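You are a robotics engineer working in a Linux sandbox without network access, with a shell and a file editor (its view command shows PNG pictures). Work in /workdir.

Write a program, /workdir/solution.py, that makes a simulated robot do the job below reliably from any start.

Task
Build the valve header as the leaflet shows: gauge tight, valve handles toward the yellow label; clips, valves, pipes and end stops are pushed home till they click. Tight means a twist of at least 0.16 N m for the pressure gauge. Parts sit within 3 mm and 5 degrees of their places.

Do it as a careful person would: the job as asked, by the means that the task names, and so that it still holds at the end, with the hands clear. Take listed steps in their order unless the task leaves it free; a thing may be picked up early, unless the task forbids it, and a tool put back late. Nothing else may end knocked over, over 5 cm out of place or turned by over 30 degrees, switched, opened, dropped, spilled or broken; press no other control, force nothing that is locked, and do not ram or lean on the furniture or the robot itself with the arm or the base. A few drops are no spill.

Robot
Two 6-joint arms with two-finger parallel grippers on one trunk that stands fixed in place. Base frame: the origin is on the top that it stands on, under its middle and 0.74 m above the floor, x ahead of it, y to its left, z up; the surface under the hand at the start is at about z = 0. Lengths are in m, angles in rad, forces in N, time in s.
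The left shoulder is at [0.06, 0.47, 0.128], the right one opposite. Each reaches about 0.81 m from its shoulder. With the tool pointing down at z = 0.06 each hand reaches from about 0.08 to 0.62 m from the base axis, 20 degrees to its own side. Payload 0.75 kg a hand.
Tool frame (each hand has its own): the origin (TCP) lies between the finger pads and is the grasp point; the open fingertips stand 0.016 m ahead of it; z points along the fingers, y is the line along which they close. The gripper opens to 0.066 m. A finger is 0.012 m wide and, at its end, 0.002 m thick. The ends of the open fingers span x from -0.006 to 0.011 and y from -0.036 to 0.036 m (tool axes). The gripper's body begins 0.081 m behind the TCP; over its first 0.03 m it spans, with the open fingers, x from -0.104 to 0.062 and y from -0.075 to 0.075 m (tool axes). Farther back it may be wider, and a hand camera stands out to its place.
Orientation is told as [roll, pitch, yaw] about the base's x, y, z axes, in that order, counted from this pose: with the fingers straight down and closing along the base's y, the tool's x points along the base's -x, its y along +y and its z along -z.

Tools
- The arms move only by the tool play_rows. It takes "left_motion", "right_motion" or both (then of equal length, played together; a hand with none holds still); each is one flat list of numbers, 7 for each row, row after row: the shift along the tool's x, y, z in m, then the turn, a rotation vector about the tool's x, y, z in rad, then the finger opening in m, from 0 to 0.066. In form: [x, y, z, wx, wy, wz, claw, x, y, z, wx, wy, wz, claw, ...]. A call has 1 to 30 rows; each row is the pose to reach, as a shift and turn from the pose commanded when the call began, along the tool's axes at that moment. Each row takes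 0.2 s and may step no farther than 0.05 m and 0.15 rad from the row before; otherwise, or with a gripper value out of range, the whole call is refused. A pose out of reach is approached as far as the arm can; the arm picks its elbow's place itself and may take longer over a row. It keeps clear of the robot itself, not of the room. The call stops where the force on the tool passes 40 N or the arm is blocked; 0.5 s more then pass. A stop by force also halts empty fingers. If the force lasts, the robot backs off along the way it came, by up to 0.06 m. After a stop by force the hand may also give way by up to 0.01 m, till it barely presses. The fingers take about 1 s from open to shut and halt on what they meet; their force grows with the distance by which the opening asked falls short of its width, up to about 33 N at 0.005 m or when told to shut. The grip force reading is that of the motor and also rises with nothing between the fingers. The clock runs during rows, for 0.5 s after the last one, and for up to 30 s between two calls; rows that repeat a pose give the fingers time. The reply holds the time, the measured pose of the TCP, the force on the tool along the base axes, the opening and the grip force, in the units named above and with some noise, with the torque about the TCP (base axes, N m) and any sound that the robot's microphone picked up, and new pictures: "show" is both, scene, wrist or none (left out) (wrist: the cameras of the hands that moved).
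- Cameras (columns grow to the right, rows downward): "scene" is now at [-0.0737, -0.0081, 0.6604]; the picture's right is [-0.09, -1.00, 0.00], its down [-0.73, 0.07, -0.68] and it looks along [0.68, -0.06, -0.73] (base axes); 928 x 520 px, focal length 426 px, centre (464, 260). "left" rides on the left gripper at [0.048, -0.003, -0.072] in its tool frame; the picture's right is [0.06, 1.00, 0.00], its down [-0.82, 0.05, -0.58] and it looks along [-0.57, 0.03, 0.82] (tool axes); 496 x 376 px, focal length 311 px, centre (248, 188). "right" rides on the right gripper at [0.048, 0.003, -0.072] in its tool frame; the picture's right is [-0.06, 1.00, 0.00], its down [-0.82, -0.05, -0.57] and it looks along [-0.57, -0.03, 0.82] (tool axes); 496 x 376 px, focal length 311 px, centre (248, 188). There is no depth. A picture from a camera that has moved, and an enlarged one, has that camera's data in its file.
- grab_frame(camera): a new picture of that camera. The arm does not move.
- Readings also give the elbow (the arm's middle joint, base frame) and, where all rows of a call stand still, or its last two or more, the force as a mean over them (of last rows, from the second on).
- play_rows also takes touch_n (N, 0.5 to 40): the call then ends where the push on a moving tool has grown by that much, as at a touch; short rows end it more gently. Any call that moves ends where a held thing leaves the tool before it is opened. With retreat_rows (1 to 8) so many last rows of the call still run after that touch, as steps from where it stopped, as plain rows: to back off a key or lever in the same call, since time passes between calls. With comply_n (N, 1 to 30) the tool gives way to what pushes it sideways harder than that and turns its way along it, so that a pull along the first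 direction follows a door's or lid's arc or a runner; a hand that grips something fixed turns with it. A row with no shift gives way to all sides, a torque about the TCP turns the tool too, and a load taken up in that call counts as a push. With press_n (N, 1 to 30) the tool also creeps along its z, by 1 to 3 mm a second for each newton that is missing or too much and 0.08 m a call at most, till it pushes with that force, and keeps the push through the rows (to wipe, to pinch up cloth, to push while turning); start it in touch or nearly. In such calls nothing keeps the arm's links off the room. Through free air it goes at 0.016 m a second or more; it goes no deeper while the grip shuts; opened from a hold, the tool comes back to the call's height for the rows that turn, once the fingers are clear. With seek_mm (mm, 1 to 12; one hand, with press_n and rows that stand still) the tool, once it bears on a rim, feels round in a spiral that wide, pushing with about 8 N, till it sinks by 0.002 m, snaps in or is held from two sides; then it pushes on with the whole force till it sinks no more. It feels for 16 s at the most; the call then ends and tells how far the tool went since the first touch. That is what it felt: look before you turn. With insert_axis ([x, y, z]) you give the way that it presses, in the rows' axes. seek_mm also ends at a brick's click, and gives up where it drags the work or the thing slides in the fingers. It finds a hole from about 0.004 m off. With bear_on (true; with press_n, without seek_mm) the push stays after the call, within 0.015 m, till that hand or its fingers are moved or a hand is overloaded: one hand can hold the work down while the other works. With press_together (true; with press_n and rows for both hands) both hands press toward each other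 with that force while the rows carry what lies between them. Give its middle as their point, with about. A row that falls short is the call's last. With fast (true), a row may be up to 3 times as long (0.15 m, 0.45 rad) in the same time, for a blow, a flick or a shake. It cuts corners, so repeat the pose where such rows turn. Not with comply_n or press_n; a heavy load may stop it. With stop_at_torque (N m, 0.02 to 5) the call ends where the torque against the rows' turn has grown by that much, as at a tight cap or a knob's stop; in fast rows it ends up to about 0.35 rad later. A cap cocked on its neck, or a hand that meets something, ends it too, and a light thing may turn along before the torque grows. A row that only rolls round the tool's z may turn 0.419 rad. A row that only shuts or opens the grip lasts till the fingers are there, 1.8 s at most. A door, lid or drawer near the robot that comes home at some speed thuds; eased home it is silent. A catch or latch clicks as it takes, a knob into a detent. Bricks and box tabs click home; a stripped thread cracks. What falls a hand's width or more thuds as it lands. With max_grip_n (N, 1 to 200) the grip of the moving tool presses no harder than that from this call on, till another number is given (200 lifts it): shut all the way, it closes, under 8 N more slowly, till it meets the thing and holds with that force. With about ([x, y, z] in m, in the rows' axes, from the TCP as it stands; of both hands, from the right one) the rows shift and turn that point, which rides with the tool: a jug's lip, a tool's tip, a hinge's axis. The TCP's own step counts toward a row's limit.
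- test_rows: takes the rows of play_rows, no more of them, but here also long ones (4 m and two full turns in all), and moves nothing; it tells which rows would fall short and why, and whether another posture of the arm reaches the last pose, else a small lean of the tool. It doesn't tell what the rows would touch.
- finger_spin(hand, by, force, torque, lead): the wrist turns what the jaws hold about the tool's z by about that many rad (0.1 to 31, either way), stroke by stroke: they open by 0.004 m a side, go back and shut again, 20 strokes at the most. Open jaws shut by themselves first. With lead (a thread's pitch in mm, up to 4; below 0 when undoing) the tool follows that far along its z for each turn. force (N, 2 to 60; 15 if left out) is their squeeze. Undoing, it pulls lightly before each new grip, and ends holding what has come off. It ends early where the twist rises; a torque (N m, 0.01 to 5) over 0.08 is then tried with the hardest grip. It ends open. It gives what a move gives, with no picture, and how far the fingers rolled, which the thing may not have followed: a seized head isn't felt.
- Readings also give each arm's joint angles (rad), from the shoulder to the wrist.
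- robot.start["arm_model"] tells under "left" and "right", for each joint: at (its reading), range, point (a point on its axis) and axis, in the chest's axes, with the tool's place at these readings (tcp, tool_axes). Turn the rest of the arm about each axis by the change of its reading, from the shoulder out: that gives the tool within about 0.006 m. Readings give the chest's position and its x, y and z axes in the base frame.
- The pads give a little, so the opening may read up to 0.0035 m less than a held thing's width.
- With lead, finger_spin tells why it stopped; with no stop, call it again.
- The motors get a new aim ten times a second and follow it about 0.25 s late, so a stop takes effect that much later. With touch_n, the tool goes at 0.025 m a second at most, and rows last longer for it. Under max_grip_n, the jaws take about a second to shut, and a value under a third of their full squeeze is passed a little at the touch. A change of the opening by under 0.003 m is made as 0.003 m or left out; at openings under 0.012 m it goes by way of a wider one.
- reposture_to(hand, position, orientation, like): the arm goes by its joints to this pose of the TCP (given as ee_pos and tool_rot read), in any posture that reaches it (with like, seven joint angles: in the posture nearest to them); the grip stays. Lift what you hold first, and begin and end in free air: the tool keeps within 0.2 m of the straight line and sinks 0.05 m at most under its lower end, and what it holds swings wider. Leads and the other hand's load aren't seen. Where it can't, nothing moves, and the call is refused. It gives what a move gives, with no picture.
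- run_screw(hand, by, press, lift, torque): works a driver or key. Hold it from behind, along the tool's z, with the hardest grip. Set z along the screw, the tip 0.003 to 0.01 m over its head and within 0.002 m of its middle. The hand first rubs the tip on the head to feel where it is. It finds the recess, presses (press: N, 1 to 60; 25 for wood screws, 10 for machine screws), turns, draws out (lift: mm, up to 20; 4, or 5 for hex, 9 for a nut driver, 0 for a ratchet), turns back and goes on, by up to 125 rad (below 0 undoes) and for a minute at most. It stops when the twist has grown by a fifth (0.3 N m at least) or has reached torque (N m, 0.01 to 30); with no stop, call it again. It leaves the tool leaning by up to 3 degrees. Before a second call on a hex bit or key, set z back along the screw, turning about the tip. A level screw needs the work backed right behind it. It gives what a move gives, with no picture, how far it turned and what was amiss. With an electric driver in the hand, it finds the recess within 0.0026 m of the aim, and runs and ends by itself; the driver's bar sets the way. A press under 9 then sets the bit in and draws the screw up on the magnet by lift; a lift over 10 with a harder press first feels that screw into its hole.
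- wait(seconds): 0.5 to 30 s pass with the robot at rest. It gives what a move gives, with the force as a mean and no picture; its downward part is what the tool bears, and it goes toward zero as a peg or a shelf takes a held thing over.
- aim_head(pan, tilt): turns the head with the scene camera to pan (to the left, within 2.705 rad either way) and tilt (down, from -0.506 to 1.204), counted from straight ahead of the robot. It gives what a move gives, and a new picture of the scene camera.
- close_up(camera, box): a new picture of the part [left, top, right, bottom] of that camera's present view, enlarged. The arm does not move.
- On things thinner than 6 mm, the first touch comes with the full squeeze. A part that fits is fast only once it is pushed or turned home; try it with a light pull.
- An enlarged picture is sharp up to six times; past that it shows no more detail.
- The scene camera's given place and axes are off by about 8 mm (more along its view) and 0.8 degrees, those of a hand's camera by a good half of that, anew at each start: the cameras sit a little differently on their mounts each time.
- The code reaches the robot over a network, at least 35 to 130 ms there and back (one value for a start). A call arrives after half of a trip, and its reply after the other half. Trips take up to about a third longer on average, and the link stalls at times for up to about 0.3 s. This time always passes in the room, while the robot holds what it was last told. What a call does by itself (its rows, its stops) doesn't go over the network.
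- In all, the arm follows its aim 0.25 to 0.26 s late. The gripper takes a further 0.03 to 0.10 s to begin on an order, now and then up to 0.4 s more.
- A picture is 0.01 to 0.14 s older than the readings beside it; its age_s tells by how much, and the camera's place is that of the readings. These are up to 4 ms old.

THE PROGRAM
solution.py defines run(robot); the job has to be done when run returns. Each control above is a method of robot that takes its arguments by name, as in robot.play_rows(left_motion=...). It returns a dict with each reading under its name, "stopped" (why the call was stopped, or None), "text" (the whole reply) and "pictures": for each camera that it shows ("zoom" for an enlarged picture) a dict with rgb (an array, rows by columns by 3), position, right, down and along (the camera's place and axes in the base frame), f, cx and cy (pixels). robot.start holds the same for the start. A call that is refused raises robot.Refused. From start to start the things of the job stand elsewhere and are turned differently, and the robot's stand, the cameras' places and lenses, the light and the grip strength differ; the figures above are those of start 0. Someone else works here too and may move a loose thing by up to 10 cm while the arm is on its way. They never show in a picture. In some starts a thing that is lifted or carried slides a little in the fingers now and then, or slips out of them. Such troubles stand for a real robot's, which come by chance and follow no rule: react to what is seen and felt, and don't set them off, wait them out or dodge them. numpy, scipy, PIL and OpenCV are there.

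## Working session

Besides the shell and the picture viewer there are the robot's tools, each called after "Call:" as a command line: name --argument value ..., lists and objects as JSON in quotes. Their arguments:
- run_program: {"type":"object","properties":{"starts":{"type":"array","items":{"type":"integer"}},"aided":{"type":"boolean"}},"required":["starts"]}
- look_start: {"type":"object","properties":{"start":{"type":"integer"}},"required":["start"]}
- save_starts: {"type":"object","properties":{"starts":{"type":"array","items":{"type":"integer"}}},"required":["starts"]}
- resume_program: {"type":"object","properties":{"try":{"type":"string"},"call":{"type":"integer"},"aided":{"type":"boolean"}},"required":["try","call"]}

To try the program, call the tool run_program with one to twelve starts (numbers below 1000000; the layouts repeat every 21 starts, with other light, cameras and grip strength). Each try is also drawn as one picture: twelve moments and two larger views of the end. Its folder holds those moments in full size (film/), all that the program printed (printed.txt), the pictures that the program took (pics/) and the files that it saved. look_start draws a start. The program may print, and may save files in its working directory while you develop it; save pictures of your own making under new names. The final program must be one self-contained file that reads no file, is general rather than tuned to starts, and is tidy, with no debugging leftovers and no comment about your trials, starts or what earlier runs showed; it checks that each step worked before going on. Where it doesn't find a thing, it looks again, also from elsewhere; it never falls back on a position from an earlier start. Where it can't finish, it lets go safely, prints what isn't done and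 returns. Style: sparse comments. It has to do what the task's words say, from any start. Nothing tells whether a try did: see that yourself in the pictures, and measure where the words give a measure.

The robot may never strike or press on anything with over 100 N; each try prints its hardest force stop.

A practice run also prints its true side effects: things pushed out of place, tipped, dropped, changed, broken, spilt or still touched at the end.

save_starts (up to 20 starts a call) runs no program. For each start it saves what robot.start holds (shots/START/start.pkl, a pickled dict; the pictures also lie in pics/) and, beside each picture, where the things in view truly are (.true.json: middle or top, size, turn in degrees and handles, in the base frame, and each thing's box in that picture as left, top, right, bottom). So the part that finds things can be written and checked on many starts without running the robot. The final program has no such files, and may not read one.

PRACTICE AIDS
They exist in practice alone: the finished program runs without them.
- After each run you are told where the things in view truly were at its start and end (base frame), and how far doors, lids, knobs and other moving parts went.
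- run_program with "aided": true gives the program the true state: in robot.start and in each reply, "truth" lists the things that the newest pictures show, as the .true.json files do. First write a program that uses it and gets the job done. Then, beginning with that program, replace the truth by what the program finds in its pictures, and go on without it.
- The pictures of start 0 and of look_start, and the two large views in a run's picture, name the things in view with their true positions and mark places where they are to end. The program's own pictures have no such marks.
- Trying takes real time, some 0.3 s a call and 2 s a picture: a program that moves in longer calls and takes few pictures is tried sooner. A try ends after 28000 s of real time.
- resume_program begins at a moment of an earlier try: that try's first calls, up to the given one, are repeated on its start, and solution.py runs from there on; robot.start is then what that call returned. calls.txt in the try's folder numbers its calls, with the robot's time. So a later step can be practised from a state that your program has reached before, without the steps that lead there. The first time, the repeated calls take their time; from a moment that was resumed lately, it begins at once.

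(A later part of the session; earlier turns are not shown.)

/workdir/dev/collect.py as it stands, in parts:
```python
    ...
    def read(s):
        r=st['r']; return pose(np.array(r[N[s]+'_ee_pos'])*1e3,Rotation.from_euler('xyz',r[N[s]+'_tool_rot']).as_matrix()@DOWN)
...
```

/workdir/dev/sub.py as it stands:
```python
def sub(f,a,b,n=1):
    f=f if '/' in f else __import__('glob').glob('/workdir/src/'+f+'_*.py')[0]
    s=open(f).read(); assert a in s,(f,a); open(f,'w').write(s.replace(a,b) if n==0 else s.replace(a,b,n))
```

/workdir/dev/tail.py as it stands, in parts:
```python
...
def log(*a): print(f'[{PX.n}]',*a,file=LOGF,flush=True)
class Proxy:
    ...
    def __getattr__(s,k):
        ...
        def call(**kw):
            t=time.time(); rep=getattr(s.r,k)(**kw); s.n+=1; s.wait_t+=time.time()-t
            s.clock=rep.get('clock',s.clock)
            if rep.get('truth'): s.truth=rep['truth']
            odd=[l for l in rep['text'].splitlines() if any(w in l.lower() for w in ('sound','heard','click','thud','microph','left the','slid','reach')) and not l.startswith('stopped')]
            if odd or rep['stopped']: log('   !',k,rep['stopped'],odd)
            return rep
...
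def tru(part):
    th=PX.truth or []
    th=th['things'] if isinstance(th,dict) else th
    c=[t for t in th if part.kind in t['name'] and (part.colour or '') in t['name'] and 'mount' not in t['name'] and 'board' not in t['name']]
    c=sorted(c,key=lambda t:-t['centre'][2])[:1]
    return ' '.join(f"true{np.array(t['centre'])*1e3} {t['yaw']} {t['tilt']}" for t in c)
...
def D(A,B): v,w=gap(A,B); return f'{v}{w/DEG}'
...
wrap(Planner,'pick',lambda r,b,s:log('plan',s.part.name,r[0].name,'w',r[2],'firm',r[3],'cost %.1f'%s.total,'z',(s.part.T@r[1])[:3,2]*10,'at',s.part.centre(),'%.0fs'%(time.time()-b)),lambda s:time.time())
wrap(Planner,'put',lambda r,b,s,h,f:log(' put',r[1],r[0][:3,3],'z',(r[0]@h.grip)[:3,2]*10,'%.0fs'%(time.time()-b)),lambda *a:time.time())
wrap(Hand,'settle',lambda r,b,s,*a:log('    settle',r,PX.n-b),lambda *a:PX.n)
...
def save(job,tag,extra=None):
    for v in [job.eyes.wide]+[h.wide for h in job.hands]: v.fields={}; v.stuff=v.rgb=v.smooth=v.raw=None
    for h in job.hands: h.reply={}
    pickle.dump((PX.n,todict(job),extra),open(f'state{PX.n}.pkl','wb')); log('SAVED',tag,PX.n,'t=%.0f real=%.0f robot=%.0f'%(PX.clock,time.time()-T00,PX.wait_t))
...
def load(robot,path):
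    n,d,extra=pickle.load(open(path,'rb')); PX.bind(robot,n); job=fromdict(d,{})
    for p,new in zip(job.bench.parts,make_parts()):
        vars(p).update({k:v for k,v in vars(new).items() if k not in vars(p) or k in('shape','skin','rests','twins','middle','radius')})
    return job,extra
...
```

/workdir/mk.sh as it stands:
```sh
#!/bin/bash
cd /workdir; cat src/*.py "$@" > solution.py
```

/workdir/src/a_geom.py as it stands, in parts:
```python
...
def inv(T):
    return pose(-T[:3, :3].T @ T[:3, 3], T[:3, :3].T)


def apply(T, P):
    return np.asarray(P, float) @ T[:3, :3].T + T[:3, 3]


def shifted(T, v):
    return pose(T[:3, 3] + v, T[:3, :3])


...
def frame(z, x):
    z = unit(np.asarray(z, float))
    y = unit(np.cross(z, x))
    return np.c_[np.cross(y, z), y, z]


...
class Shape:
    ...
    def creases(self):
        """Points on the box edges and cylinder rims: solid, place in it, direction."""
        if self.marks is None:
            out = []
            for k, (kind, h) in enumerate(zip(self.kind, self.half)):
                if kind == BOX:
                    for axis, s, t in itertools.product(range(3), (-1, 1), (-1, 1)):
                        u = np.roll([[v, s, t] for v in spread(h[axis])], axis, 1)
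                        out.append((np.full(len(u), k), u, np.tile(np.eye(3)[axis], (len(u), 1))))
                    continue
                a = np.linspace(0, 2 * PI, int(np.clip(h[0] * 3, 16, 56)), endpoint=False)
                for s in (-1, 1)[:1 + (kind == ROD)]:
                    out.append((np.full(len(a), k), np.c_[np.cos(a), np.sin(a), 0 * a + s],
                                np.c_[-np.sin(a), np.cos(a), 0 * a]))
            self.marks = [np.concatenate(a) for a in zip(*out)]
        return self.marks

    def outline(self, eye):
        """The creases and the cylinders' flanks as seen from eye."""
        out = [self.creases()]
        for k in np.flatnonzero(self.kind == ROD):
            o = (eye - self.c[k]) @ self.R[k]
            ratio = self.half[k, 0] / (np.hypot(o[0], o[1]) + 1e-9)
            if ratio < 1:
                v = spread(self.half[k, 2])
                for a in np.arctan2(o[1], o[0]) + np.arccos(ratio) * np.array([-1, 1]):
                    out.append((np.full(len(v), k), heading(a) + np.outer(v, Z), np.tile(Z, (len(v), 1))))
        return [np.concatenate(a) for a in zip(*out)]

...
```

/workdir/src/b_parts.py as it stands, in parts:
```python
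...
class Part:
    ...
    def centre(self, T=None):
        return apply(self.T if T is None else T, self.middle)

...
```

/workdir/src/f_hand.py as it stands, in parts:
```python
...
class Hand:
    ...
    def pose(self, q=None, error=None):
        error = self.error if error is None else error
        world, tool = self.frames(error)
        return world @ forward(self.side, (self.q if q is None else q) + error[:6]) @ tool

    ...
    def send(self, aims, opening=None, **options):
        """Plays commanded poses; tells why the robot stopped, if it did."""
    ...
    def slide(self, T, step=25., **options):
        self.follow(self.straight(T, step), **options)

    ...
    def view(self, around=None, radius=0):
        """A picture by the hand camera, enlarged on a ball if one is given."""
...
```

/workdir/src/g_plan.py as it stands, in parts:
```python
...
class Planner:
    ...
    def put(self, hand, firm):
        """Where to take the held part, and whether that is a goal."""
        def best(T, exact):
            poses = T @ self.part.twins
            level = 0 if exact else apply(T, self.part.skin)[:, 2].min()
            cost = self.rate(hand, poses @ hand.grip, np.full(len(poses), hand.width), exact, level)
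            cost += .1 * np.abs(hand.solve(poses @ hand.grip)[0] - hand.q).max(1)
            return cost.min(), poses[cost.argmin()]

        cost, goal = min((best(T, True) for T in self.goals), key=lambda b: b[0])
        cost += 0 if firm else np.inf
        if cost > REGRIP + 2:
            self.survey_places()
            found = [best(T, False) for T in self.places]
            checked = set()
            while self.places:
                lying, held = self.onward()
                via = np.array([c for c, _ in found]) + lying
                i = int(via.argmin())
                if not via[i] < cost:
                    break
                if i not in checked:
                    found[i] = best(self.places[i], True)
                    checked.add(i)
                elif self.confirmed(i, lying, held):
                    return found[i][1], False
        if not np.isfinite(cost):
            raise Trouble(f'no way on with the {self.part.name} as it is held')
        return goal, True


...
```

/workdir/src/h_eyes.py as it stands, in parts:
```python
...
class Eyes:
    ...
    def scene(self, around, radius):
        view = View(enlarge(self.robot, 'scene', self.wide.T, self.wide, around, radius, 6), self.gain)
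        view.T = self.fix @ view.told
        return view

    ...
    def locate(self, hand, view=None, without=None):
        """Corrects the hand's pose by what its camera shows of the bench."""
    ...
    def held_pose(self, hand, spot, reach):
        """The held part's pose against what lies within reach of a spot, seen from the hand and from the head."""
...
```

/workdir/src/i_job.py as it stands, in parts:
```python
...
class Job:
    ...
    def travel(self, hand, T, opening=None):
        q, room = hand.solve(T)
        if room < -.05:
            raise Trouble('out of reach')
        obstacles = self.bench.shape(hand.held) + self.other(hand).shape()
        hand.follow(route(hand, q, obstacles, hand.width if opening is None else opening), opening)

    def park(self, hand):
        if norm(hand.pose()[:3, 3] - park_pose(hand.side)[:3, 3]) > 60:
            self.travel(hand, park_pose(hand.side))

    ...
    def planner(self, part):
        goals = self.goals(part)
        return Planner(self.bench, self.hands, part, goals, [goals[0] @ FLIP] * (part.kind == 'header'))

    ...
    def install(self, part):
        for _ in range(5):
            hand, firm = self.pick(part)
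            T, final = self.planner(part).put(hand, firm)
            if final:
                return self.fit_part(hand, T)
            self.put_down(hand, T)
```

```bash
cd /workdir; ls pics | head -30; for r in 002_start1 004_start0 005_start0 007_start0 008_start0 009_start0 010_start0 011_start0; do echo $r $(ls runs/$r/pics | grep -c png) $(ls runs/$r | head -20 | tr '\n' ' '); done; python3 -c "
import json;print(json.dumps(json.load(open('shots/2/pics/000_scene.true.json')))[:3000])" 2>/dev/null || ls shots/2 shots/2/pics
```

```text
002_start1 3 pics
004_start0 18 calls.txt film film.png pics printed.txt solution.py
005_start0 10 calls.txt film film.png pics printed.txt solution.py
007_start0 24 calls.txt film film.png pics printed.txt solution.py
008_start0 27 calls.txt film film.png pics printed.txt solution.py
009_start0 12 calls.txt film film.png grip.pkl pics printed.txt solution.py
010_start0 3 calls.txt film film.png pics printed.txt solution.py
011_start0 3 calls.txt film film.png log.pkl pics printed.txt solution.py t.txt
{"time_s": 0.0, "things": [{"name": "brass header", "centre": [0.575, 0.041, 0.039], "size": [0.318, 0.032, 0.049], "yaw": 90.0, "tilt": 0, "foot_top_z": [0.014, 0.063], "box": [395, 213, 533, 242]}, {"name": "saddle clip", "centre": [0.496, -0.232, 0.024], "size": [0.02, 0.046, 0.019], "yaw": 131.0, "tilt": 0, "foot_top_z": [0.014, 0.033], "box": [578, 254, 602, 276]}, {"name": "saddle clip", "centre": [0.64, 0.295, 0.016], "size": [0.02, 0.046, 0.019], "yaw": 89.0, "tilt": 19, "foot_top_z": [0.0, 0.033], "box": [357, 206, 366, 214]}, {"name": "pressure gauge", "centre": [0.354, 0.359, 0.025], "size": [0.05, 0.023, 0.07], "yaw": 148.0, "tilt": 91, "foot_top_z": [0.013, 0.037], "box": [277, 281, 311, 310]}, {"name": "red push-fit valve",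 "centre": [0.527, -0.185, 0.045], "size": [0.024, 0.038, 0.062], "yaw": 90.0, "tilt": 0, "foot_top_z": [0.014, 0.076], "box": [561, 234, 577, 262]}, {"name": "white push-fit valve", "centre": [0.472, -0.169, 0.024], "size": [0.024, 0.038, 0.062], "yaw": 178.0, "tilt": 90, "foot_top_z": [0.007, 0.04], "box": [546, 261, 578, 280]}, {"name": "blue push-fit valve", "centre": [0.386, -0.212, 0.024], "size": [0.024, 0.038, 0.062], "yaw": -52.0, "tilt": 90, "foot_top_z": [0.007, 0.04], "box": [569, 292, 601, 323]}, {"name": "red pipe length", "centre": [0.52, 0.285, 0.057], "size": [0.016, 0.016, 0.085], "yaw": 90.0, "tilt": 0, "foot_top_z": [0.014, 0.099], "box": [344, 212, 358, 239]}, {"name": "white pipe length", "centre": [0.445, 0.285, 0.057], "size": [0.016, 0.016, 0.085], "yaw": 90.0, "tilt": 0, "foot_top_z": [0.014, 0.099], "box": [333, 237, 349, 265]}, {"name": "blue pipe length", "centre": [0.37, 0.285, 0.057], "size": [0.016, 0.016, 0.085], "yaw": 90.0, "tilt": 0, "foot_top_z": [0.014, 0.099], "box": [321, 266, 338, 294]}, {"name": "red end stop", "centre": [0.672, -0.035, 0.011], "size": [0.024, 0.024, 0.022], "yaw": -67.0, "tilt": 0, "foot_top_z": [0.0, 0.022], "box": [494, 202, 505, 214]}, {"name": "white end stop", "centre": [0.479, 0.416, 0.011], "size": [0.024, 0.024, 0.022], "yaw": -64.0, "tilt": 0, "foot_top_z": [0.0, 0.022], "box": [285, 245, 299, 259]}, {"name": "blue end stop", "centre": [0.391, -0.297, 0.025], "size": [0.024, 0.024, 0.022], "yaw": 128.0, "tilt": 0, "foot_top_z": [0.014, 0.036], "box": [623, 300, 638, 316]}, {"name": "leaflet", "centre": [0.186, 0.146, 0.133], "size": [0.42, 0.193, 0.265], "yaw": 88.0, "tilt": 0, "foot_top_z": [0.0, 0.265], "box": [165, 323, 530, 474]}, {"name": "header mount", "centre": [0.425, 0.05, 0.042], "size": [0.34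, 0.11, 0.056], "yaw": 90.0, "tilt": 0, "foot_top_z": [0.014, 0.07], "box": [367, 252, 540, 312]}, {"name": "valve header board", "centre": [0.485, 0.05, 0.016], "size": [0.7, 0.33, 0.032], "yaw": 90.0, "tilt": 0, "foot_top_z": [0.0, 0.032], "box": [270, 202, 637, 346]}]}
```

View /workdir/runs/025_start2/film.png

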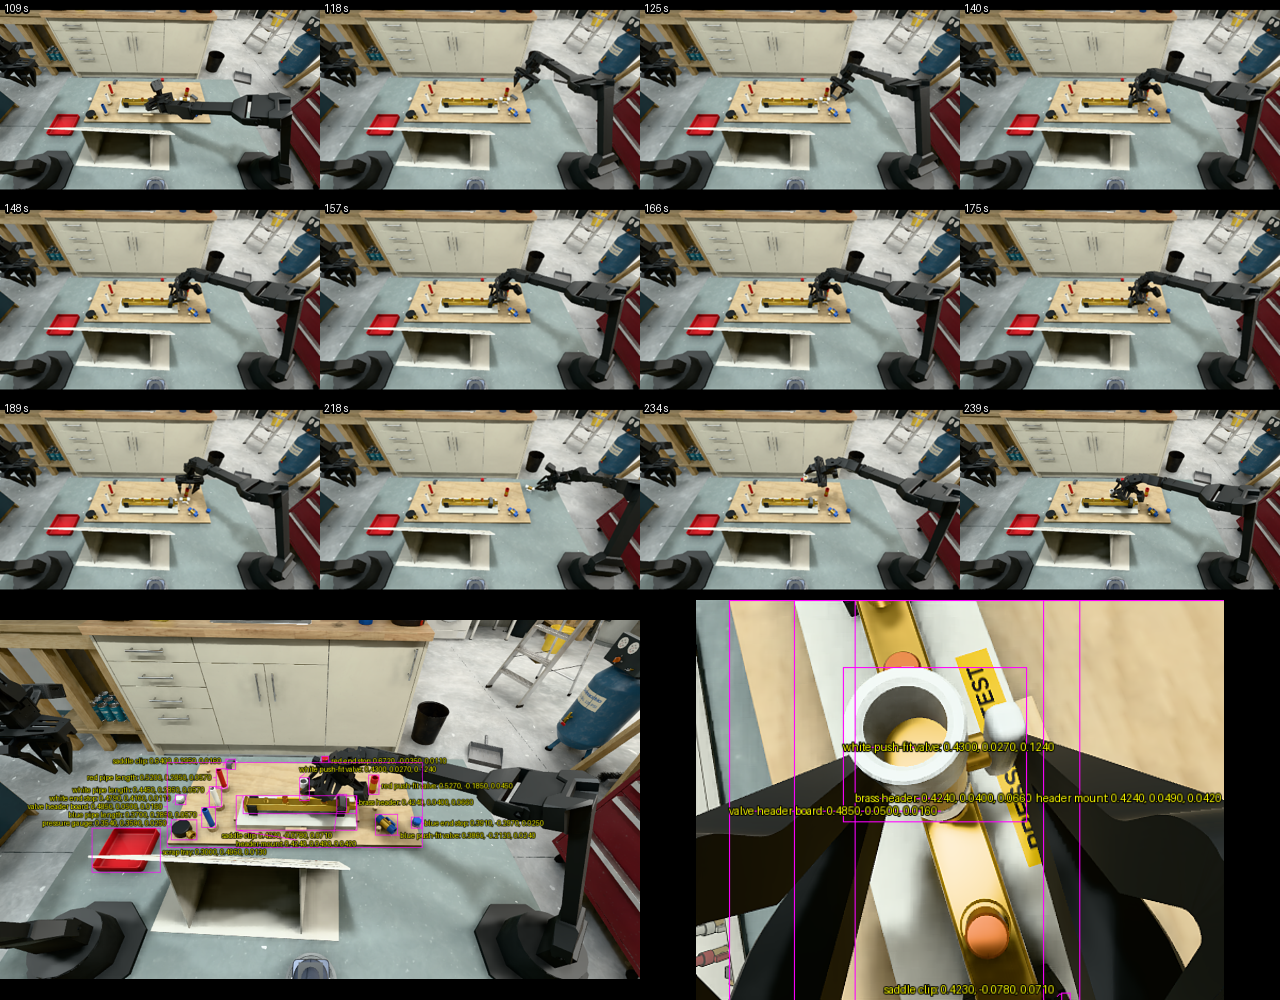

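```bash
cd /workdir; ls runs/005_start0/pics runs/004_start0/pics | grep png | tr '\n' ' '; cat runs/005_start0/solution.py | tail -40; cat dev/mont.py
```

```text
000_left.png 000_right.png 000_scene.png 004_left.png 004_scene.png 005_zoom.png 006_zoom.png 007_zoom.png 008_zoom.png 009_zoom.png 011_scene.png 012_zoom.png 013_zoom.png 014_zoom.png 015_zoom.png 016_zoom.png 017_zoom.png 018_zoom.png 000_left.png 000_right.png 000_scene.png 004_left.png 004_scene.png 006_zoom.png 007_zoom.png 008_zoom.png 009_zoom.png 010_zoom.png         if claw is not None: s.claw[h]=claw
        d=Ra.T@(np.array(p)-p0); w=Rot.from_matrix(Ra.T@R).as_rotvec()
        n=int(max(1,np.ceil(np.linalg.norm(d)/step),np.ceil(np.linalg.norm(w)/.14)))
        rows=[]
        for i in range(1,n+1): rows+=list(d*i/n)+list(w*i/n)+[s.claw[h]]
        s.last=s.r.play_rows(**{h+'_motion':[float(x) for x in rows]},**kw)
        return s.last
SH={'left':np.array([.06,.47,.128]),'right':np.array([.06,-.47,.128])}
SG={'left':-1.,'right':1.}
LO=np.array([-3.054,-1.815,.035,-3.054,-1.832,-3.054]); HI=np.array([3.054,1.221,3.106,3.054,2.199,3.054])
TOOL=np.array([[0,0,1.],[0,1,0],[-1,0,0]])
def fk(h,q):
    s=SG[h]
    A=Rz(s*q[0])@Ry(q[1]); el=SH[h]+A@[.06,0,.3]
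    Bm=A@Ry(q[2]-np.pi/2); wr=el+Bm@[.3,0,0]
    C=Bm@Rx(s*q[3])@Ry(q[4])@Rx(s*q[5])
    return wr+C@[.1997,0,0],C@TOOL,el,wr
def ik(h,p,R):
    s=SG[h]; C=R@TOOL.T; w=np.array(p)-C[:,0]*.1997-SH[h]
    a=np.arctan2(w[1],w[0]); r=np.hypot(w[0],w[1]); d=np.hypot(r,w[2]); L=np.hypot(.06,.3)
    c=(L*L+d*d-.09)/(2*L*d)
    if abs(c)>1: return []
    up=np.arctan2(w[2],r)+np.arccos(c); q1=np.pi/2-up-np.arctan2(.06,.3)
    fe=np.arctan2(w[2]-L*np.sin(up),r-L*np.cos(up)); q2=np.pi/2-q1-fe
    M=(Rz(a)@Ry(-fe)).T@C
    out=[]
    for sg in (1,-1):
        q4=sg*np.arccos(np.clip(M[0,0],-1,1)); q3=np.arctan2(sg*M[1,0],-sg*M[2,0]); q5=np.arctan2(sg*M[0,1],sg*M[0,2])
        out.append(np.array([s*a,q1,q2,s*q3,q4,s*q5]))
    return out
def margin(q): return min((q-LO).min(),(HI-q).min())
def joints(rd,h): return np.delete(np.array(rd[h+'_joint angles']),2)
def run(robot):
    b=B(robot)
    b.go('right',[.35,-.55,.3],R0)
    b.go('left',[.42,.2,.24],Rz(-1.4)@R0)
    r=b.go('left',[.40,0.14,.21],Rz(-2.55)@Ry(-.42)@R0,show='both')
    print(r['text']); robot.wait(seconds=1)
    for box in ([0,0,250,190],[246,0,496,190],[0,130,250,320],[246,130,496,320],[120,60,370,250]):
        r=robot.close_up(camera='left',box=box)
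import sys, cv2, numpy as np
FIT=__name__=='__main__'
def mont(files,out,cols,scale=1.0,crop=None,labels=None):
    import os; ims=[]; files=[f for f in files if not isinstance(f,str) or os.path.exists(f)]
    for i,f in enumerate(files):
        im=cv2.imread(f) if isinstance(f,str) else f.copy()
        if crop: im=im[crop[1]:crop[3],crop[0]:crop[2]]
        im=cv2.resize(im,None,fx=scale,fy=scale,interpolation=cv2.INTER_AREA if scale<1 else cv2.INTER_CUBIC)
        if scale>0 and im.shape[1]>scale*620: im=cv2.resize(im,None,fx=scale*600/im.shape[1],fy=scale*600/im.shape[1],interpolation=cv2.INTER_AREA) if isinstance(f,str) and FIT else im
        t=labels[i] if labels else (f[-22:] if isinstance(f,str) else str(i))
        cv2.putText(im,t,(3,14),0,0.45,(0,0,0),3); cv2.putText(im,t,(3,14),0,0.45,(0,255,255),1)
        ims.append(im)
    h=max(i.shape[0] for i in ims); w=max(i.shape[1] for i in ims)
    rows=(len(ims)+cols-1)//cols
    M=np.zeros((rows*h,cols*w,3),np.uint8)
    for k,im in enumerate(ims):
        M[k//cols*h:k//cols*h+im.shape[0],k%cols*w:k%cols*w+im.shape[1]]=im
    cv2.imwrite(out,M)
if __name__=='__main__':
    mont(sys.argv[4:],sys.argv[1],int(sys.argv[2]),float(sys.argv[3]))
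```

```bash
cd /workdir; python3 dev/mont.py view/a.png 2 1.2 runs/005_start0/pics/00{6,7,8,9}_zoom.png
```

```text
(no output)
```

View /workdir/view/a.png

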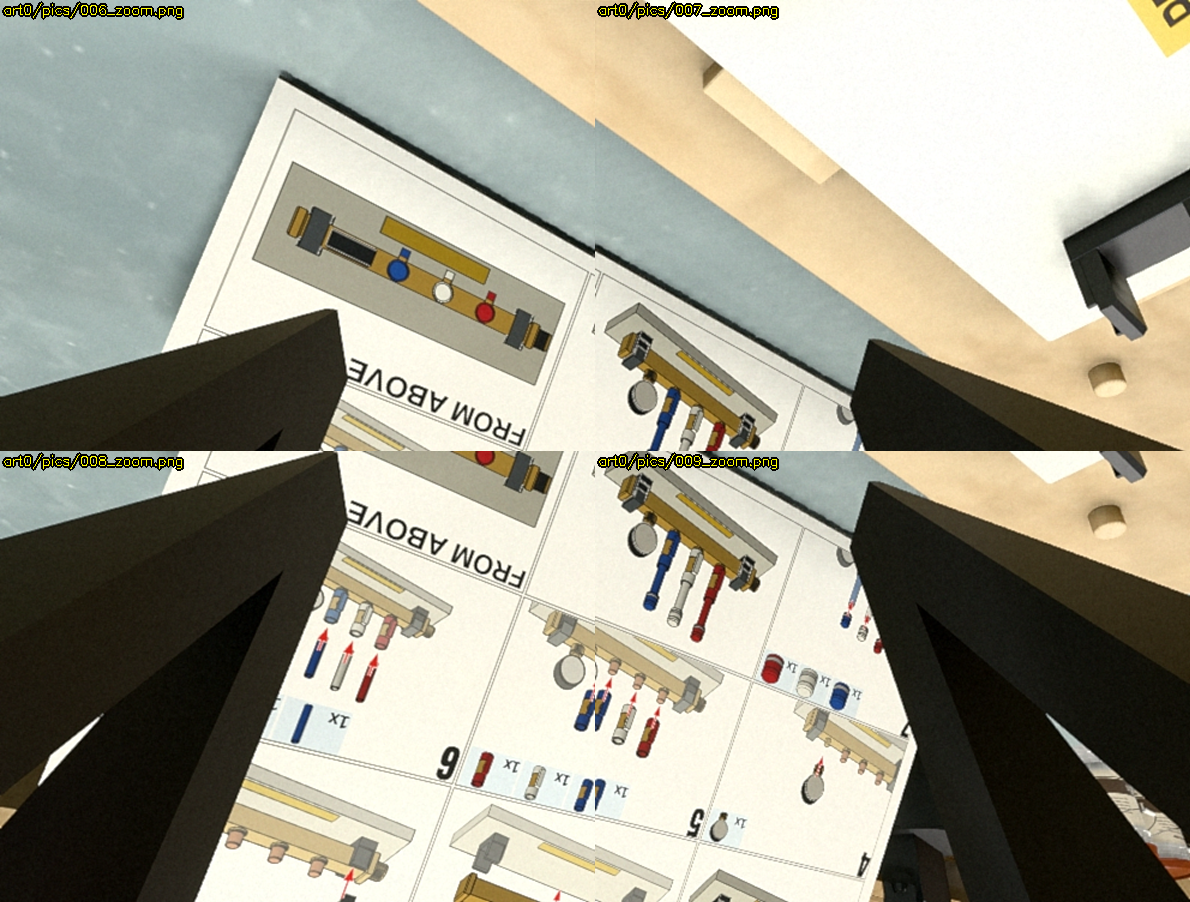

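```bash
cd /workdir; cat > dev/x.py <<'E'
def main(robot):
    job,_=load(robot,'/workdir/runs/025_start2/state140.pkl')
    h=job.hands[1]; c=job.bench['first clip']
    job.park(h)
    v=job.eyes.scene(c.centre(),40); cv2.imwrite('a0.jpg',v.raw[...,::-1])
    top=apply(c.T,[0,0,18.8])
    R=frame([0,.2,-1],[0,-1,0])
    tool=pose(top-R@[3,0,15],R)
    job.travel(h,shifted(tool,50*Z),0)
    job.eyes.locate(h)
    v=h.view(c.centre(),40); cv2.imwrite('a1.jpg',v.raw[...,::-1])
    h.slide(shifted(tool,8*Z),5)
    log(h.reply['text']); log([k for k in h.reply])
    for f in (5,10,15,20,25,30):
        h.send([h.aim]*8,press_n=f,show='scene')
        log(f,D(tool,h.pose()),h.force,tru(c)); 
        if f in (5,20): log(h.reply['text'][:900])
    h.slide(shifted(tool,50*Z),5)
    v=h.view(c.centre(),40); cv2.imwrite('a2.jpg',v.raw[...,::-1])
    job.park(h)
    v=job.eyes.scene(c.centre(),40); cv2.imwrite('a3.jpg',v.raw[...,::-1])
E
./mk.sh dev/tail.py dev/x.py
```

```text
(no output)
```

Call:
resume_program --try "025_start2" --call 140 --aided true

```text
start 2: the program ran to its end; ended at 218 s after 16 calls; force stops 0; side effects: none; picture: runs/026_start2/film.png
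truly, at the start (base frame, m): brass header middle [0.575, 0.041, 0.039], turned 90.0 degrees; saddle clip middle [0.496, -0.232, 0.024], turned 131.0 degrees; saddle clip middle [0.64, 0.295, 0.016], turned 89.0 degrees; pressure gauge middle [0.354, 0.359, 0.025], turned 148.0 degrees; red push-fit valve middle [0.527, -0.185, 0.045], turned 90.0 degrees; white push-fit valve middle [0.472, -0.169, 0.024], turned 178.0 degrees; blue push-fit valve middle [0.386, -0.212, 0.024], turned -52.0 degrees; red pipe length middle [0.52, 0.285, 0.057], turned 90.0 degrees; white pipe length middle [0.445, 0.285, 0.057], turned 90.0 degrees; blue pipe length middle [0.37, 0.285, 0.057], turned 90.0 degrees; red end stop middle [0.672, -0.035, 0.011], turned -67.0 degrees; white end stop middle [0.479, 0.416, 0.011], turned -64.0 degrees; blue end stop middle [0.391, -0.297, 0.025], turned 128.0 degrees; leaflet middle [0.186, 0.146, 0.133], turned 88.0 degrees; header mount middle [0.425, 0.05, 0.042], turned 90.0 degrees; valve header board middle [0.485, 0.05, 0.016], turned 90.0 degrees
truly, at the end (base frame, m): brass header middle [0.426, 0.042, 0.066], turned 90.0 degrees; saddle clip middle [0.426, -0.076, 0.071], turned 90.0 degrees; saddle clip middle [0.64, 0.295, 0.016], turned 89.0 degrees; pressure gauge middle [0.354, 0.359, 0.025], turned 148.0 degrees; red push-fit valve middle [0.527, -0.185, 0.045], turned 90.0 degrees; white push-fit valve middle [0.472, -0.169, 0.024], turned 178.0 degrees; blue push-fit valve middle [0.386, -0.212, 0.024], turned -52.0 degrees; red pipe length middle [0.52, 0.285, 0.057], turned 90.0 degrees; white pipe length middle [0.445, 0.285, 0.057], turned 90.0 degrees; blue pipe length middle [0.37, 0.285, 0.057], turned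 90.0 degrees; red end stop middle [0.672, -0.035, 0.011], turned -67.0 degrees; white end stop middle [0.479, 0.416, 0.011], turned -64.0 degrees; blue end stop middle [0.391, -0.297, 0.025], turned 128.0 degrees; scrap tray middle [0.3, 0.495, 0.013], turned 90.0 degrees; leaflet middle [0.186, 0.146, 0.133], turned 88.0 degrees
```

```bash
cd /workdir; cut -c1-220 runs/026_start2/log.txt | head -120; python3 dev/mont.py view/a.png 2 1 runs/026_start2/a{0,1,2,3}.jpg
```

```text
[144]   locate right 0.26 n190 [ 2.   0.1 -0.6][-0.1 -0.4  0.3]
[146]     slide [-0.4 -0.9  0.3][-0.2  0.2  0.1] F [-4.1 -3.5 -1.8] load 0.0
[146] clock: 196.2
left_ee_pos: [0.3438, 0.5216, 0.2719]
left_tool_rot: [-0.038, 0.009, 0.037]
left_force: [0.3, 0.2, -0.3]
left_torque: [-0.01, 0.01, 0.0]
left_width: 0.0279
left_finger_force: 0.1
left_joint angles: [-0.204, -0.216, 0.0, 1.66, 0.037, 1.714, -0.164]
left_elbow: [0.0541, 0.4688, 0.434]
right_ee_pos: [0.4244, -0.0772, 0.1027]
right_tool_rot: [0.018, -0.211, 1.592]
right_force: [-4.1, -3.5, -1.8]
right_torque: [0.11, -0.04, 0.05]
right_width: 0.0
right_finger_force: 19.3
right_joint angles: [0.761, 0.576, 0.0, 1.161, 0.175, 1.279, -0.873]
right_elbow: [0.214, -0.3229, 0.347]
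right joints allow a turn about the tool's z of: [3.84, -2.094]
chest position: [0.0, 0.0001, 0.1282]
chest axes: [[1.0, 0.0, 0.0], [0.0, 1.0, 0.0], [0.0, 0.0, 1.0]]
head pan, tilt: [0.0, 0.852]
[146] ['stopped', 'text', 'clock', 'left_ee_pos', 'left_tool_rot', 'left_force', 'left_torque', 'left_width', 'left_finger_force', 'left_joint angles', 'left_elbow', 'right_ee_pos', 'right_tool_rot', 'right_force', 'righ
[147] 5 [2.6 4.4 8.9][ 1.2 -1.  -0.1] [3.2 2.8 8. ] true[423. -77.  73.] 90.0 13
[147] clock: 198.4
left_ee_pos: [0.3438, 0.5216, 0.2719]
left_tool_rot: [-0.038, 0.009, 0.037]
left_force: [0.5, -0.2, 0.0]
left_mean force: [-0.01, 0.0, -0.05]
left_torque: [0.02, -0.03, 0.03]
left_width: 0.0279
left_finger_force: 0.2
left_joint angles: [-0.204, -0.216, 0.0, 1.66, 0.037, 1.714, -0.164]
left_elbow: [0.0541, 0.4688, 0.434]
right_ee_pos: [0.4274, -0.0719, 0.1033]
right_tool_rot: [-0.003, -0.234, 1.592]
right_force: [3.2, 2.8, 8.0]
right_mean force: [1.06, 0.69, 6.09]
right_torque: [-0.02, 0.07, -0.04]
right_width: 0.0
right_finger_force: 19.2
right_joint angles: [0.764, 0.574, 0.0, 1.164, 0.178, 1.246, -0.873]
right_elbow: [0.2139, -0.323, 0.348]
right joints allow a turn about the tool's z of: [3.84, -2.094]
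chest position: [0.0, 0.0001, 0.1282]
chest axes: [[1.0, 0.0, 0.0001], [0.0, 1.0, 0.0], [-0.0001, 0.0, 1.0]]
head pan, tilt: [0.0, 0.852]
[148] 10 [2.6 4.5 8.8][ 1.3 -1.1 -0.2] [ 0.9  0.  11.2] true[423. -77.  73.] 90.0 13
[149] 15 [2.7 4.7 8.8][ 1.4 -1.3 -0.2] [-3.7 -5.4 16.8] true[424. -76.  73.] 90.0 13
[150] 20 [3.  4.9 8.8][ 1.6 -1.5 -0.2] [-2.7 -6.3 21.9] true[424. -76.  73.] 90.0 13
[150] clock: 205.0
left_ee_pos: [0.3438, 0.5216, 0.2719]
left_tool_rot: [-0.038, 0.009, 0.037]
left_force: [1.2, -0.6, 0.9]
left_mean force: [0.06, 0.07, 0.16]
left_torque: [-0.01, 0.01, 0.01]
left_width: 0.0279
left_finger_force: 0.1
left_joint angles: [-0.204, -0.216, 0.0, 1.66, 0.037, 1.714, -0.164]
left_elbow: [0.0541, 0.4688, 0.434]
right_ee_pos: [0.4278, -0.0714, 0.1032]
right_tool_rot: [-0.012, -0.241, 1.592]
right_force: [-2.7, -6.3, 21.9]
right_mean force: [-3.82, -6.11, 22.03]
right_torque: [-0.49, 0.31, 0.06]
right_width: 0.0
right_finger_force: 19.2
right_joint angles: [0.764, 0.569, 0.0, 1.175, 0.178, 1.23, -0.873]
right_elbow: [0.2131, -0.3239, 0.349]
right joints allow a turn about the tool's z of: [3.84, -2.094]
chest position: [0.0, 0.0001, 0.1282]
chest axes: [[1.0, 0.0, 0.0003], [0.0, 1.0, 0.0], [-0.0003, 0.0, 1.0]]
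head pan, tilt: [0.0, 0.852]
[151] 25 [3.4 5.2 8.6][ 1.7 -1.6 -0.3] [-5.2 -8.6 27.5] true[424. -76.  73.] 90.0 13
[152] 30 [4.6 6.3 8.5][ 2.2 -2.1 -0.4] [ -7.7 -11.9  33.7] true[426. -75.  73.] 90.0 13
[153]     slide [  0.3   7.2 -40.6][-0.   0.  -0.6] F [-0.6 -1.8  0.8] load 0.0
[156] END t=218 real=124 robot=50
```

View /workdir/view/a.png

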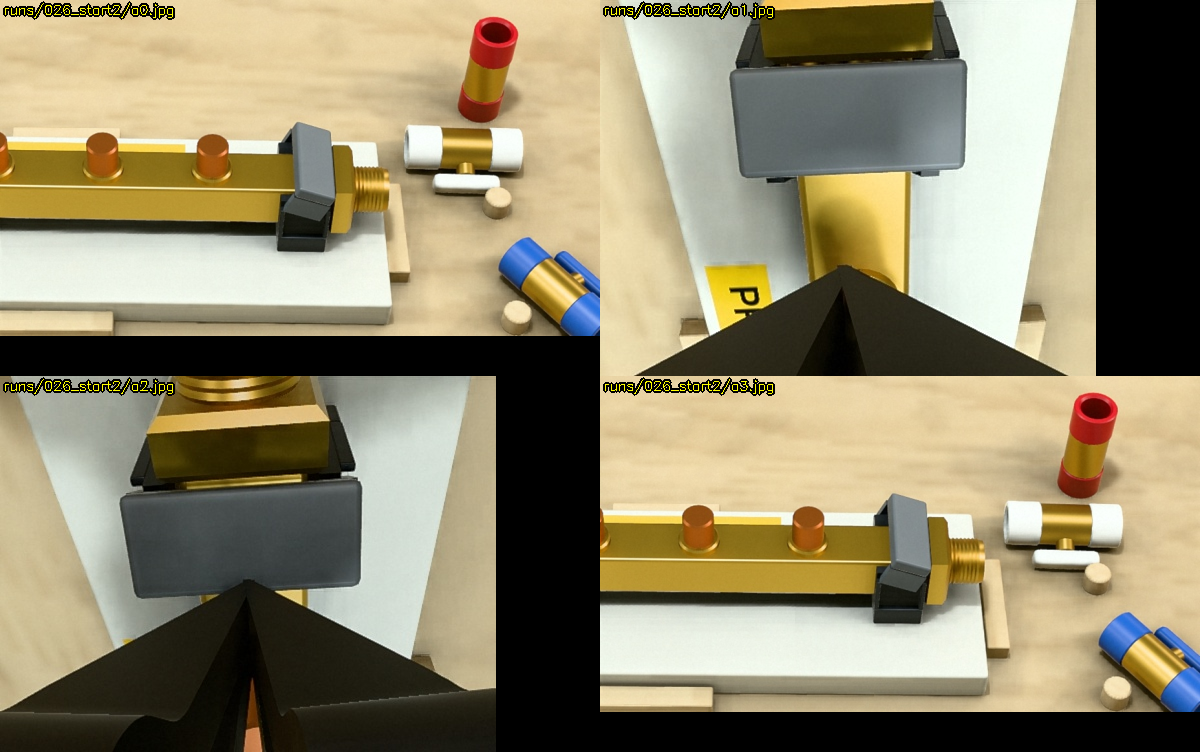

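```bash
cd /workdir; python3 - <<'E'
exec(open('dev/sub.py').read())
sub('g','''            return cost.min(), poses[cost.argmin()]

        cost, goal = min((best(T, True) for T in self.goals), key=lambda b: b[0])
''','''            return cost.min(), T, self.part.twins[cost.argmin()]

        cost, *goal = min((best(T, True) for T in self.goals), key=lambda b: b[0])
''')
sub('g','via = np.array([c for c, _ in found]) + lying','via = np.array([f[0] for f in found]) + lying')
sub('g','return found[i][1], False','return *found[i][1:], False')
sub('g','return goal, True','return *goal, True')
sub('g','"""Where to take the held part, and whether that is a goal."""','"""Where to take the held part, as which twin, and whether that is a goal."""')
sub('i','''            T, final = self.planner(part).put(hand, firm)
''','''            T, twin, final = self.planner(part).put(hand, firm)
            hand.grip = twin @ hand.grip
''')
sub('a','''        out = [self.creases()]
''','''        out = [self.creases()]
''')
sub('a','''        if self.marks is None:
            out = []
''','''        if self.marks is None:
            out = [(np.zeros(0, int), np.zeros((0, 3)), np.zeros((0, 3)))]
''')
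sub('dev/tail.py',"log(' put',r[1],r[0][:3,3],'z',(r[0]@h.grip)[:3,2]*10","log(' put',r[2],r[0][:3,3],'z',(r[0]@r[1]@h.grip)[:3,2]*10")
E
cat > dev/x.py <<'E'
def main(robot):
    job,_=load(robot,'/workdir/runs/025_start2/state140.pkl')
    class Done(Exception): pass
    def seat(hand,tool,goal):
        save(job,'above',(tool,goal)); raise Done
    job.seat=seat
    def al(hand,goal,height,reach=35):
        T,score=job.eyes.held_pose(hand,goal[:3,3]+height*Z,reach)
        return goal@inv(T)@hand.pose()
    job.align=al
    _s=save
    def sv(job,*a):
        del job.seat,job.align; _s(job,*a)
    globals()['save']=sv
    try: job.install(job.bench['white valve'])
    except Done: pass
E
./mk.sh dev/tail.py dev/x.py
```

```text
(no output)
```

Call:
resume_program --try "025_start2" --call 140 --aided true

```text
start 2: the program ran to its end; ended at 238 s after 35 calls; force stops 0; side effects: manifold valve white is still touched; picture: runs/027_start2/film.png
truly, at the start (base frame, m): brass header middle [0.575, 0.041, 0.039], turned 90.0 degrees; saddle clip middle [0.496, -0.232, 0.024], turned 131.0 degrees; saddle clip middle [0.64, 0.295, 0.016], turned 89.0 degrees; pressure gauge middle [0.354, 0.359, 0.025], turned 148.0 degrees; red push-fit valve middle [0.527, -0.185, 0.045], turned 90.0 degrees; white push-fit valve middle [0.472, -0.169, 0.024], turned 178.0 degrees; blue push-fit valve middle [0.386, -0.212, 0.024], turned -52.0 degrees; red pipe length middle [0.52, 0.285, 0.057], turned 90.0 degrees; white pipe length middle [0.445, 0.285, 0.057], turned 90.0 degrees; blue pipe length middle [0.37, 0.285, 0.057], turned 90.0 degrees; red end stop middle [0.672, -0.035, 0.011], turned -67.0 degrees; white end stop middle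 [0.479, 0.416, 0.011], turned -64.0 degrees; blue end stop middle [0.391, -0.297, 0.025], turned 128.0 degrees; leaflet middle [0.186, 0.146, 0.133], turned 88.0 degrees; header mount middle [0.425, 0.05, 0.042], turned 90.0 degrees; valve header board middle [0.485, 0.05, 0.016], turned 90.0 degrees
truly, at the end (base frame, m): brass header middle [0.424, 0.04, 0.066], turned 90.0 degrees; saddle clip middle [0.423, -0.078, 0.071], turned 90.0 degrees; saddle clip middle [0.64, 0.295, 0.016], turned 89.0 degrees; pressure gauge middle [0.354, 0.359, 0.025], turned 148.0 degrees; red push-fit valve middle [0.527, -0.185, 0.045], turned 90.0 degrees; white push-fit valve middle [0.431, 0.027, 0.124], turned -92.0 degrees; blue push-fit valve middle [0.386, -0.212, 0.024], turned -52.0 degrees; red pipe length middle [0.52, 0.285, 0.057], turned 90.0 degrees; white pipe length middle [0.445, 0.285, 0.057], turned 90.0 degrees; blue pipe length middle [0.37, 0.285, 0.057], turned 90.0 degrees; red end stop middle [0.672, -0.035, 0.011], turned -67.0 degrees; white end stop middle [0.479, 0.416, 0.011], turned -64.0 degrees; blue end stop middle [0.391, -0.297, 0.025], turned 128.0 degrees; header mount middle [0.424, 0.049, 0.042], turned 90.0 degrees; valve header board middle [0.485, 0.05, 0.016], turned 90.0 degrees; scrap tray middle [0.3, 0.495, 0.013], turned 90.0 degrees
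```

```bash
cd /workdir; tail -8 runs/027_start2/log.txt | cut -c1-220; ls runs/027_start2; ls runs | tail -3
```

```text
[171]   locate right 0.41 n235 [ 1.9 -0.2 -0.7][ 0.1 -0.4  0.2]
[172]   grip 0.33 w36.3 [-0.1  0.   0.2][-1.2 -0.   1.1] true[430.  28. 135.] -93.0 180
[173]     slide [-0.1 -0.7 -0.8][-0.  -0.   0.2] F [ 2.1  1.6 -1.2] load 0.4
[175]     reg 0.50 [-0.  -0.   0.5]
[175]     reg 0.28 [-1.1 -1.1 -0.9]
[175]   held 0.25 off [-0.1  0.6 -0.8] tilt [-0.4  0.5] yaw -6.9 dgrip [ 1.9 -0.7  0.6][-5.1 -0.4  4.6] true[431.  27. 124.] -92.0 180
[175] SAVED above 175 t=238 real=65 robot=54
[175] END t=238 real=65 robot=54
calls.txt
film
film.png
log.txt
o0142_loc0.jpg
o0143_spot.jpg
o0145_loc0.jpg
o0146_spot.jpg
o0150_grip0.jpg
o0152_loc0.jpg
o0153_grip0.jpg
o0159_loc0.jpg
o0160_spot.jpg
o0162_loc0.jpg
o0163_spot.jpg
o0168_grip0.jpg
o0171_loc0.jpg
o0172_grip0.jpg
o0175_held0.jpg
o0175_held1.jpg
o0175_reg00.jpg
o0175_reg10.jpg
pics
printed.txt
servo.pkl
solution.py
state175.pkl
025_start2
026_start2
027_start2
```

```bash
cd /workdir; python3 dev/mont.py view/a.png 2 1.1 runs/027_start2/o0175_held{0,1}.jpg runs/027_start2/o0172_grip0.jpg runs/027_start2/o0175_reg10.jpg
```

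```text
(no output)
```

View /workdir/view/a.png

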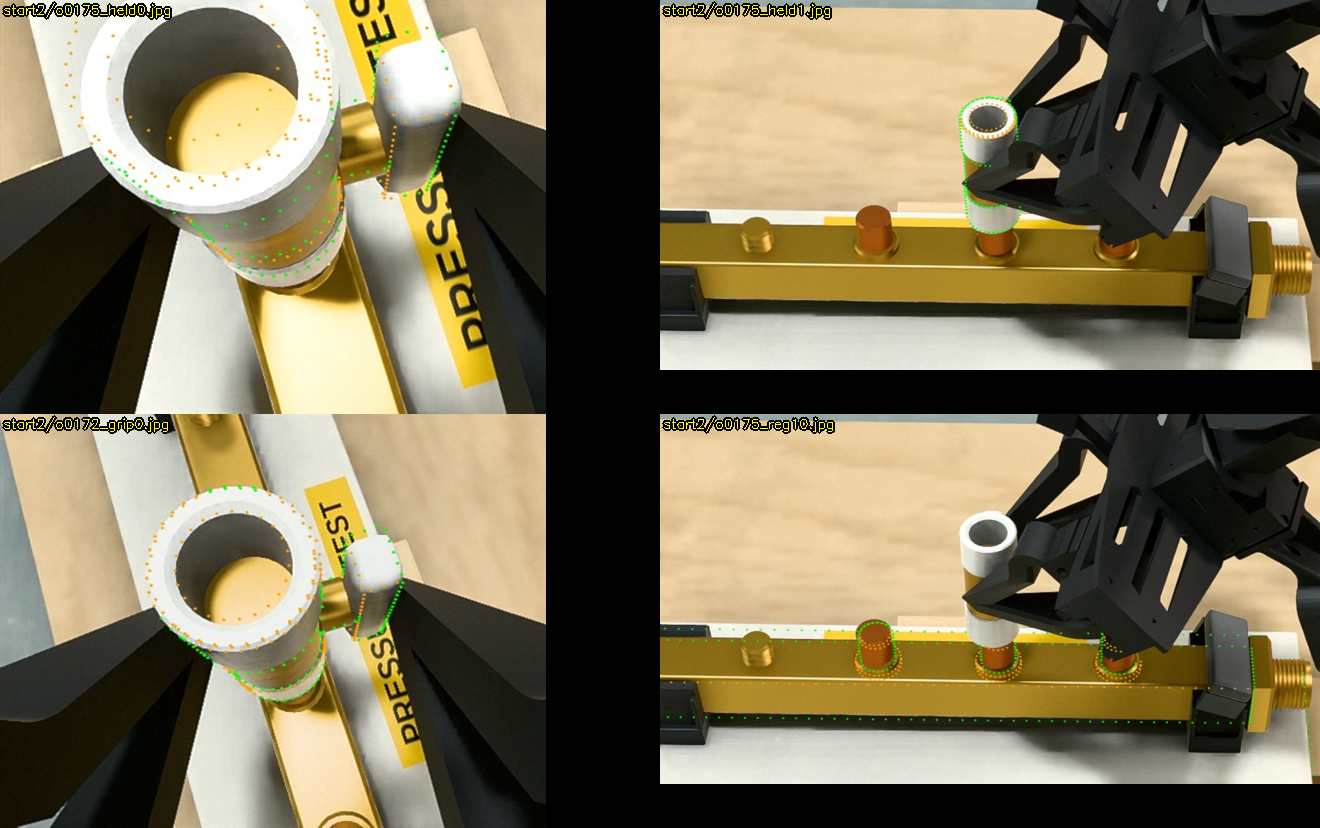

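```bash
cd /workdir; python3 - <<'E'
exec(open('dev/sub.py').read())
sub('dev/tail.py',"""odd=[l for l in rep['text'].splitlines() if any(w in l.lower() for w in ('sound','heard','click','thud','microph','left the','slid','reach')) and not l.startswith('stopped')]""",
"""odd=[l for l in rep['text'].splitlines() if l.strip() and not l.startswith(('left_','right_','clock','chest','head pan','left joints','right joints','truth','stopped')) and 'pics/' not in l and k not in ('close_up','grab_frame')]""")
E
cat > dev/x.py <<'E'
def main(robot):
    job,(tool,goal)=load(robot,'/workdir/runs/027_start2/state175.pkl')
    h=job.hands[1]; p=h.held
    tool=shifted(h.pose(),-20.2*Z)
    h.slide(shifted(tool,[2,0,19]),3)
    r=robot.grab_frame(camera='scene'); log(tru(p))
    ax=h.aim[:3,:3].T@-Z
    h.send([h.aim]*2,press_n=15,seek_mm=5,insert_axis=list(ax),show='scene')
    log(D(tool,h.pose()),h.force,tru(p),[k for k in h.reply if not k.startswith(('left_','right_'))])
    v=job.eyes.scene(goal[:3,3]+20*Z,50); cv2.imwrite('a0.jpg',v.raw[...,::-1])
    for f in (20,25):
        h.send([h.aim]*6,press_n=f,insert_axis=list(ax),show='scene')
        log(f,D(tool,h.pose()),h.force,tru(p))
    v=job.eyes.scene(goal[:3,3]+20*Z,50); cv2.imwrite('a1.jpg',v.raw[...,::-1])
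E
./mk.sh dev/tail.py dev/x.py
```

```text
(no output)
```

Call:
resume_program --try "027_start2" --call 175 --aided true

```text
start 2: the program ran to its end; ended at 255 s after 7 calls; force stops 0; side effects: manifold valve white is still touched; picture: runs/028_start2/film.png
truly, at the start (base frame, m): brass header middle [0.575, 0.041, 0.039], turned 90.0 degrees; saddle clip middle [0.496, -0.232, 0.024], turned 131.0 degrees; saddle clip middle [0.64, 0.295, 0.016], turned 89.0 degrees; pressure gauge middle [0.354, 0.359, 0.025], turned 148.0 degrees; red push-fit valve middle [0.527, -0.185, 0.045], turned 90.0 degrees; white push-fit valve middle [0.472, -0.169, 0.024], turned 178.0 degrees; blue push-fit valve middle [0.386, -0.212, 0.024], turned -52.0 degrees; red pipe length middle [0.52, 0.285, 0.057], turned 90.0 degrees; white pipe length middle [0.445, 0.285, 0.057], turned 90.0 degrees; blue pipe length middle [0.37, 0.285, 0.057], turned 90.0 degrees; red end stop middle [0.672, -0.035, 0.011], turned -67.0 degrees; white end stop middle [0.479, 0.416, 0.011], turned -64.0 degrees; blue end stop middle [0.391, -0.297, 0.025], turned 128.0 degrees; leaflet middle [0.186, 0.146, 0.133], turned 88.0 degrees; header mount middle [0.425, 0.05, 0.042], turned 90.0 degrees; valve header board middle [0.485, 0.05, 0.016], turned 90.0 degrees
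truly, at the end (base frame, m): brass header middle [0.426, 0.043, 0.065], turned 90.0 degrees; saddle clip middle [0.425, -0.076, 0.071], turned 90.0 degrees; saddle clip middle [0.64, 0.295, 0.016], turned 89.0 degrees; pressure gauge middle [0.354, 0.359, 0.025], turned 148.0 degrees; red push-fit valve middle [0.527, -0.185, 0.045], turned 90.0 degrees; white push-fit valve middle [0.434, 0.029, 0.105], turned -90.0 degrees; blue push-fit valve middle [0.386, -0.212, 0.024], turned -52.0 degrees; red pipe length middle [0.52, 0.285, 0.057], turned 90.0 degrees; white pipe length middle [0.445, 0.285, 0.057], turned 90.0 degrees; blue pipe length middle [0.37, 0.285, 0.057], turned 90.0 degrees; red end stop middle [0.672, -0.035, 0.011], turned -67.0 degrees; white end stop middle [0.479, 0.416, 0.011], turned -64.0 degrees; blue end stop middle [0.391, -0.297, 0.025], turned 128.0 degrees; header mount middle [0.426, 0.051, 0.042], turned 90.0 degrees; valve header board middle [0.485, 0.05, 0.016], turned 90.0 degrees; leaflet middle [0.186, 0.146, 0.133], turned 88.0 degrees
```

```bash
cd /workdir; cut -c1-600 runs/028_start2/log.txt | head -60; python3 dev/mont.py view/a.png 2 1 runs/028_start2/a{0,1}.jpg
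```

```text
[176]     slide [ 0.1 -0.2  0.9][ 0.1  0.  -0.2] F [-0.2  0.7 -1.8] load 0.4
[176] true[434.  26. 123.] -92.0 180
[177]    ! play_rows stopped in row 2 (right hand): it sank and bears again, or is held from two sides; the commanded pose is now the measured one ['the right tool went since the first touch: [-0.004, -0.004, -0.017]']
[177] [ 0.  -2.4  1.3][ 2.6 -1.3 -0.1] [-1.7 -0.9 -1. ] true[431.  24. 106.] -90.0 176 ['stopped', 'text', 'clock', "right joints allow a turn about the tool's z of", 'the right tool went since the first touch', 'chest position', 'chest axes', 'head pan, tilt', 'stopped in row 2 (right hand)', 'truth', 'pictures']
[179] 20 [ 1.5  2.3 -0. ][ 5.1 -2.4 -0.3] [-5.5 -8.5 16.7] true[433.  29. 105.] -91.0 180
[180] 25 [ 2.2  3.5 -1.2][ 6.  -3.  -0.2] [-12.1 -16.4  23.8] true[434.  29. 105.] -91.0 179
[181] END t=255 real=92 robot=39
```

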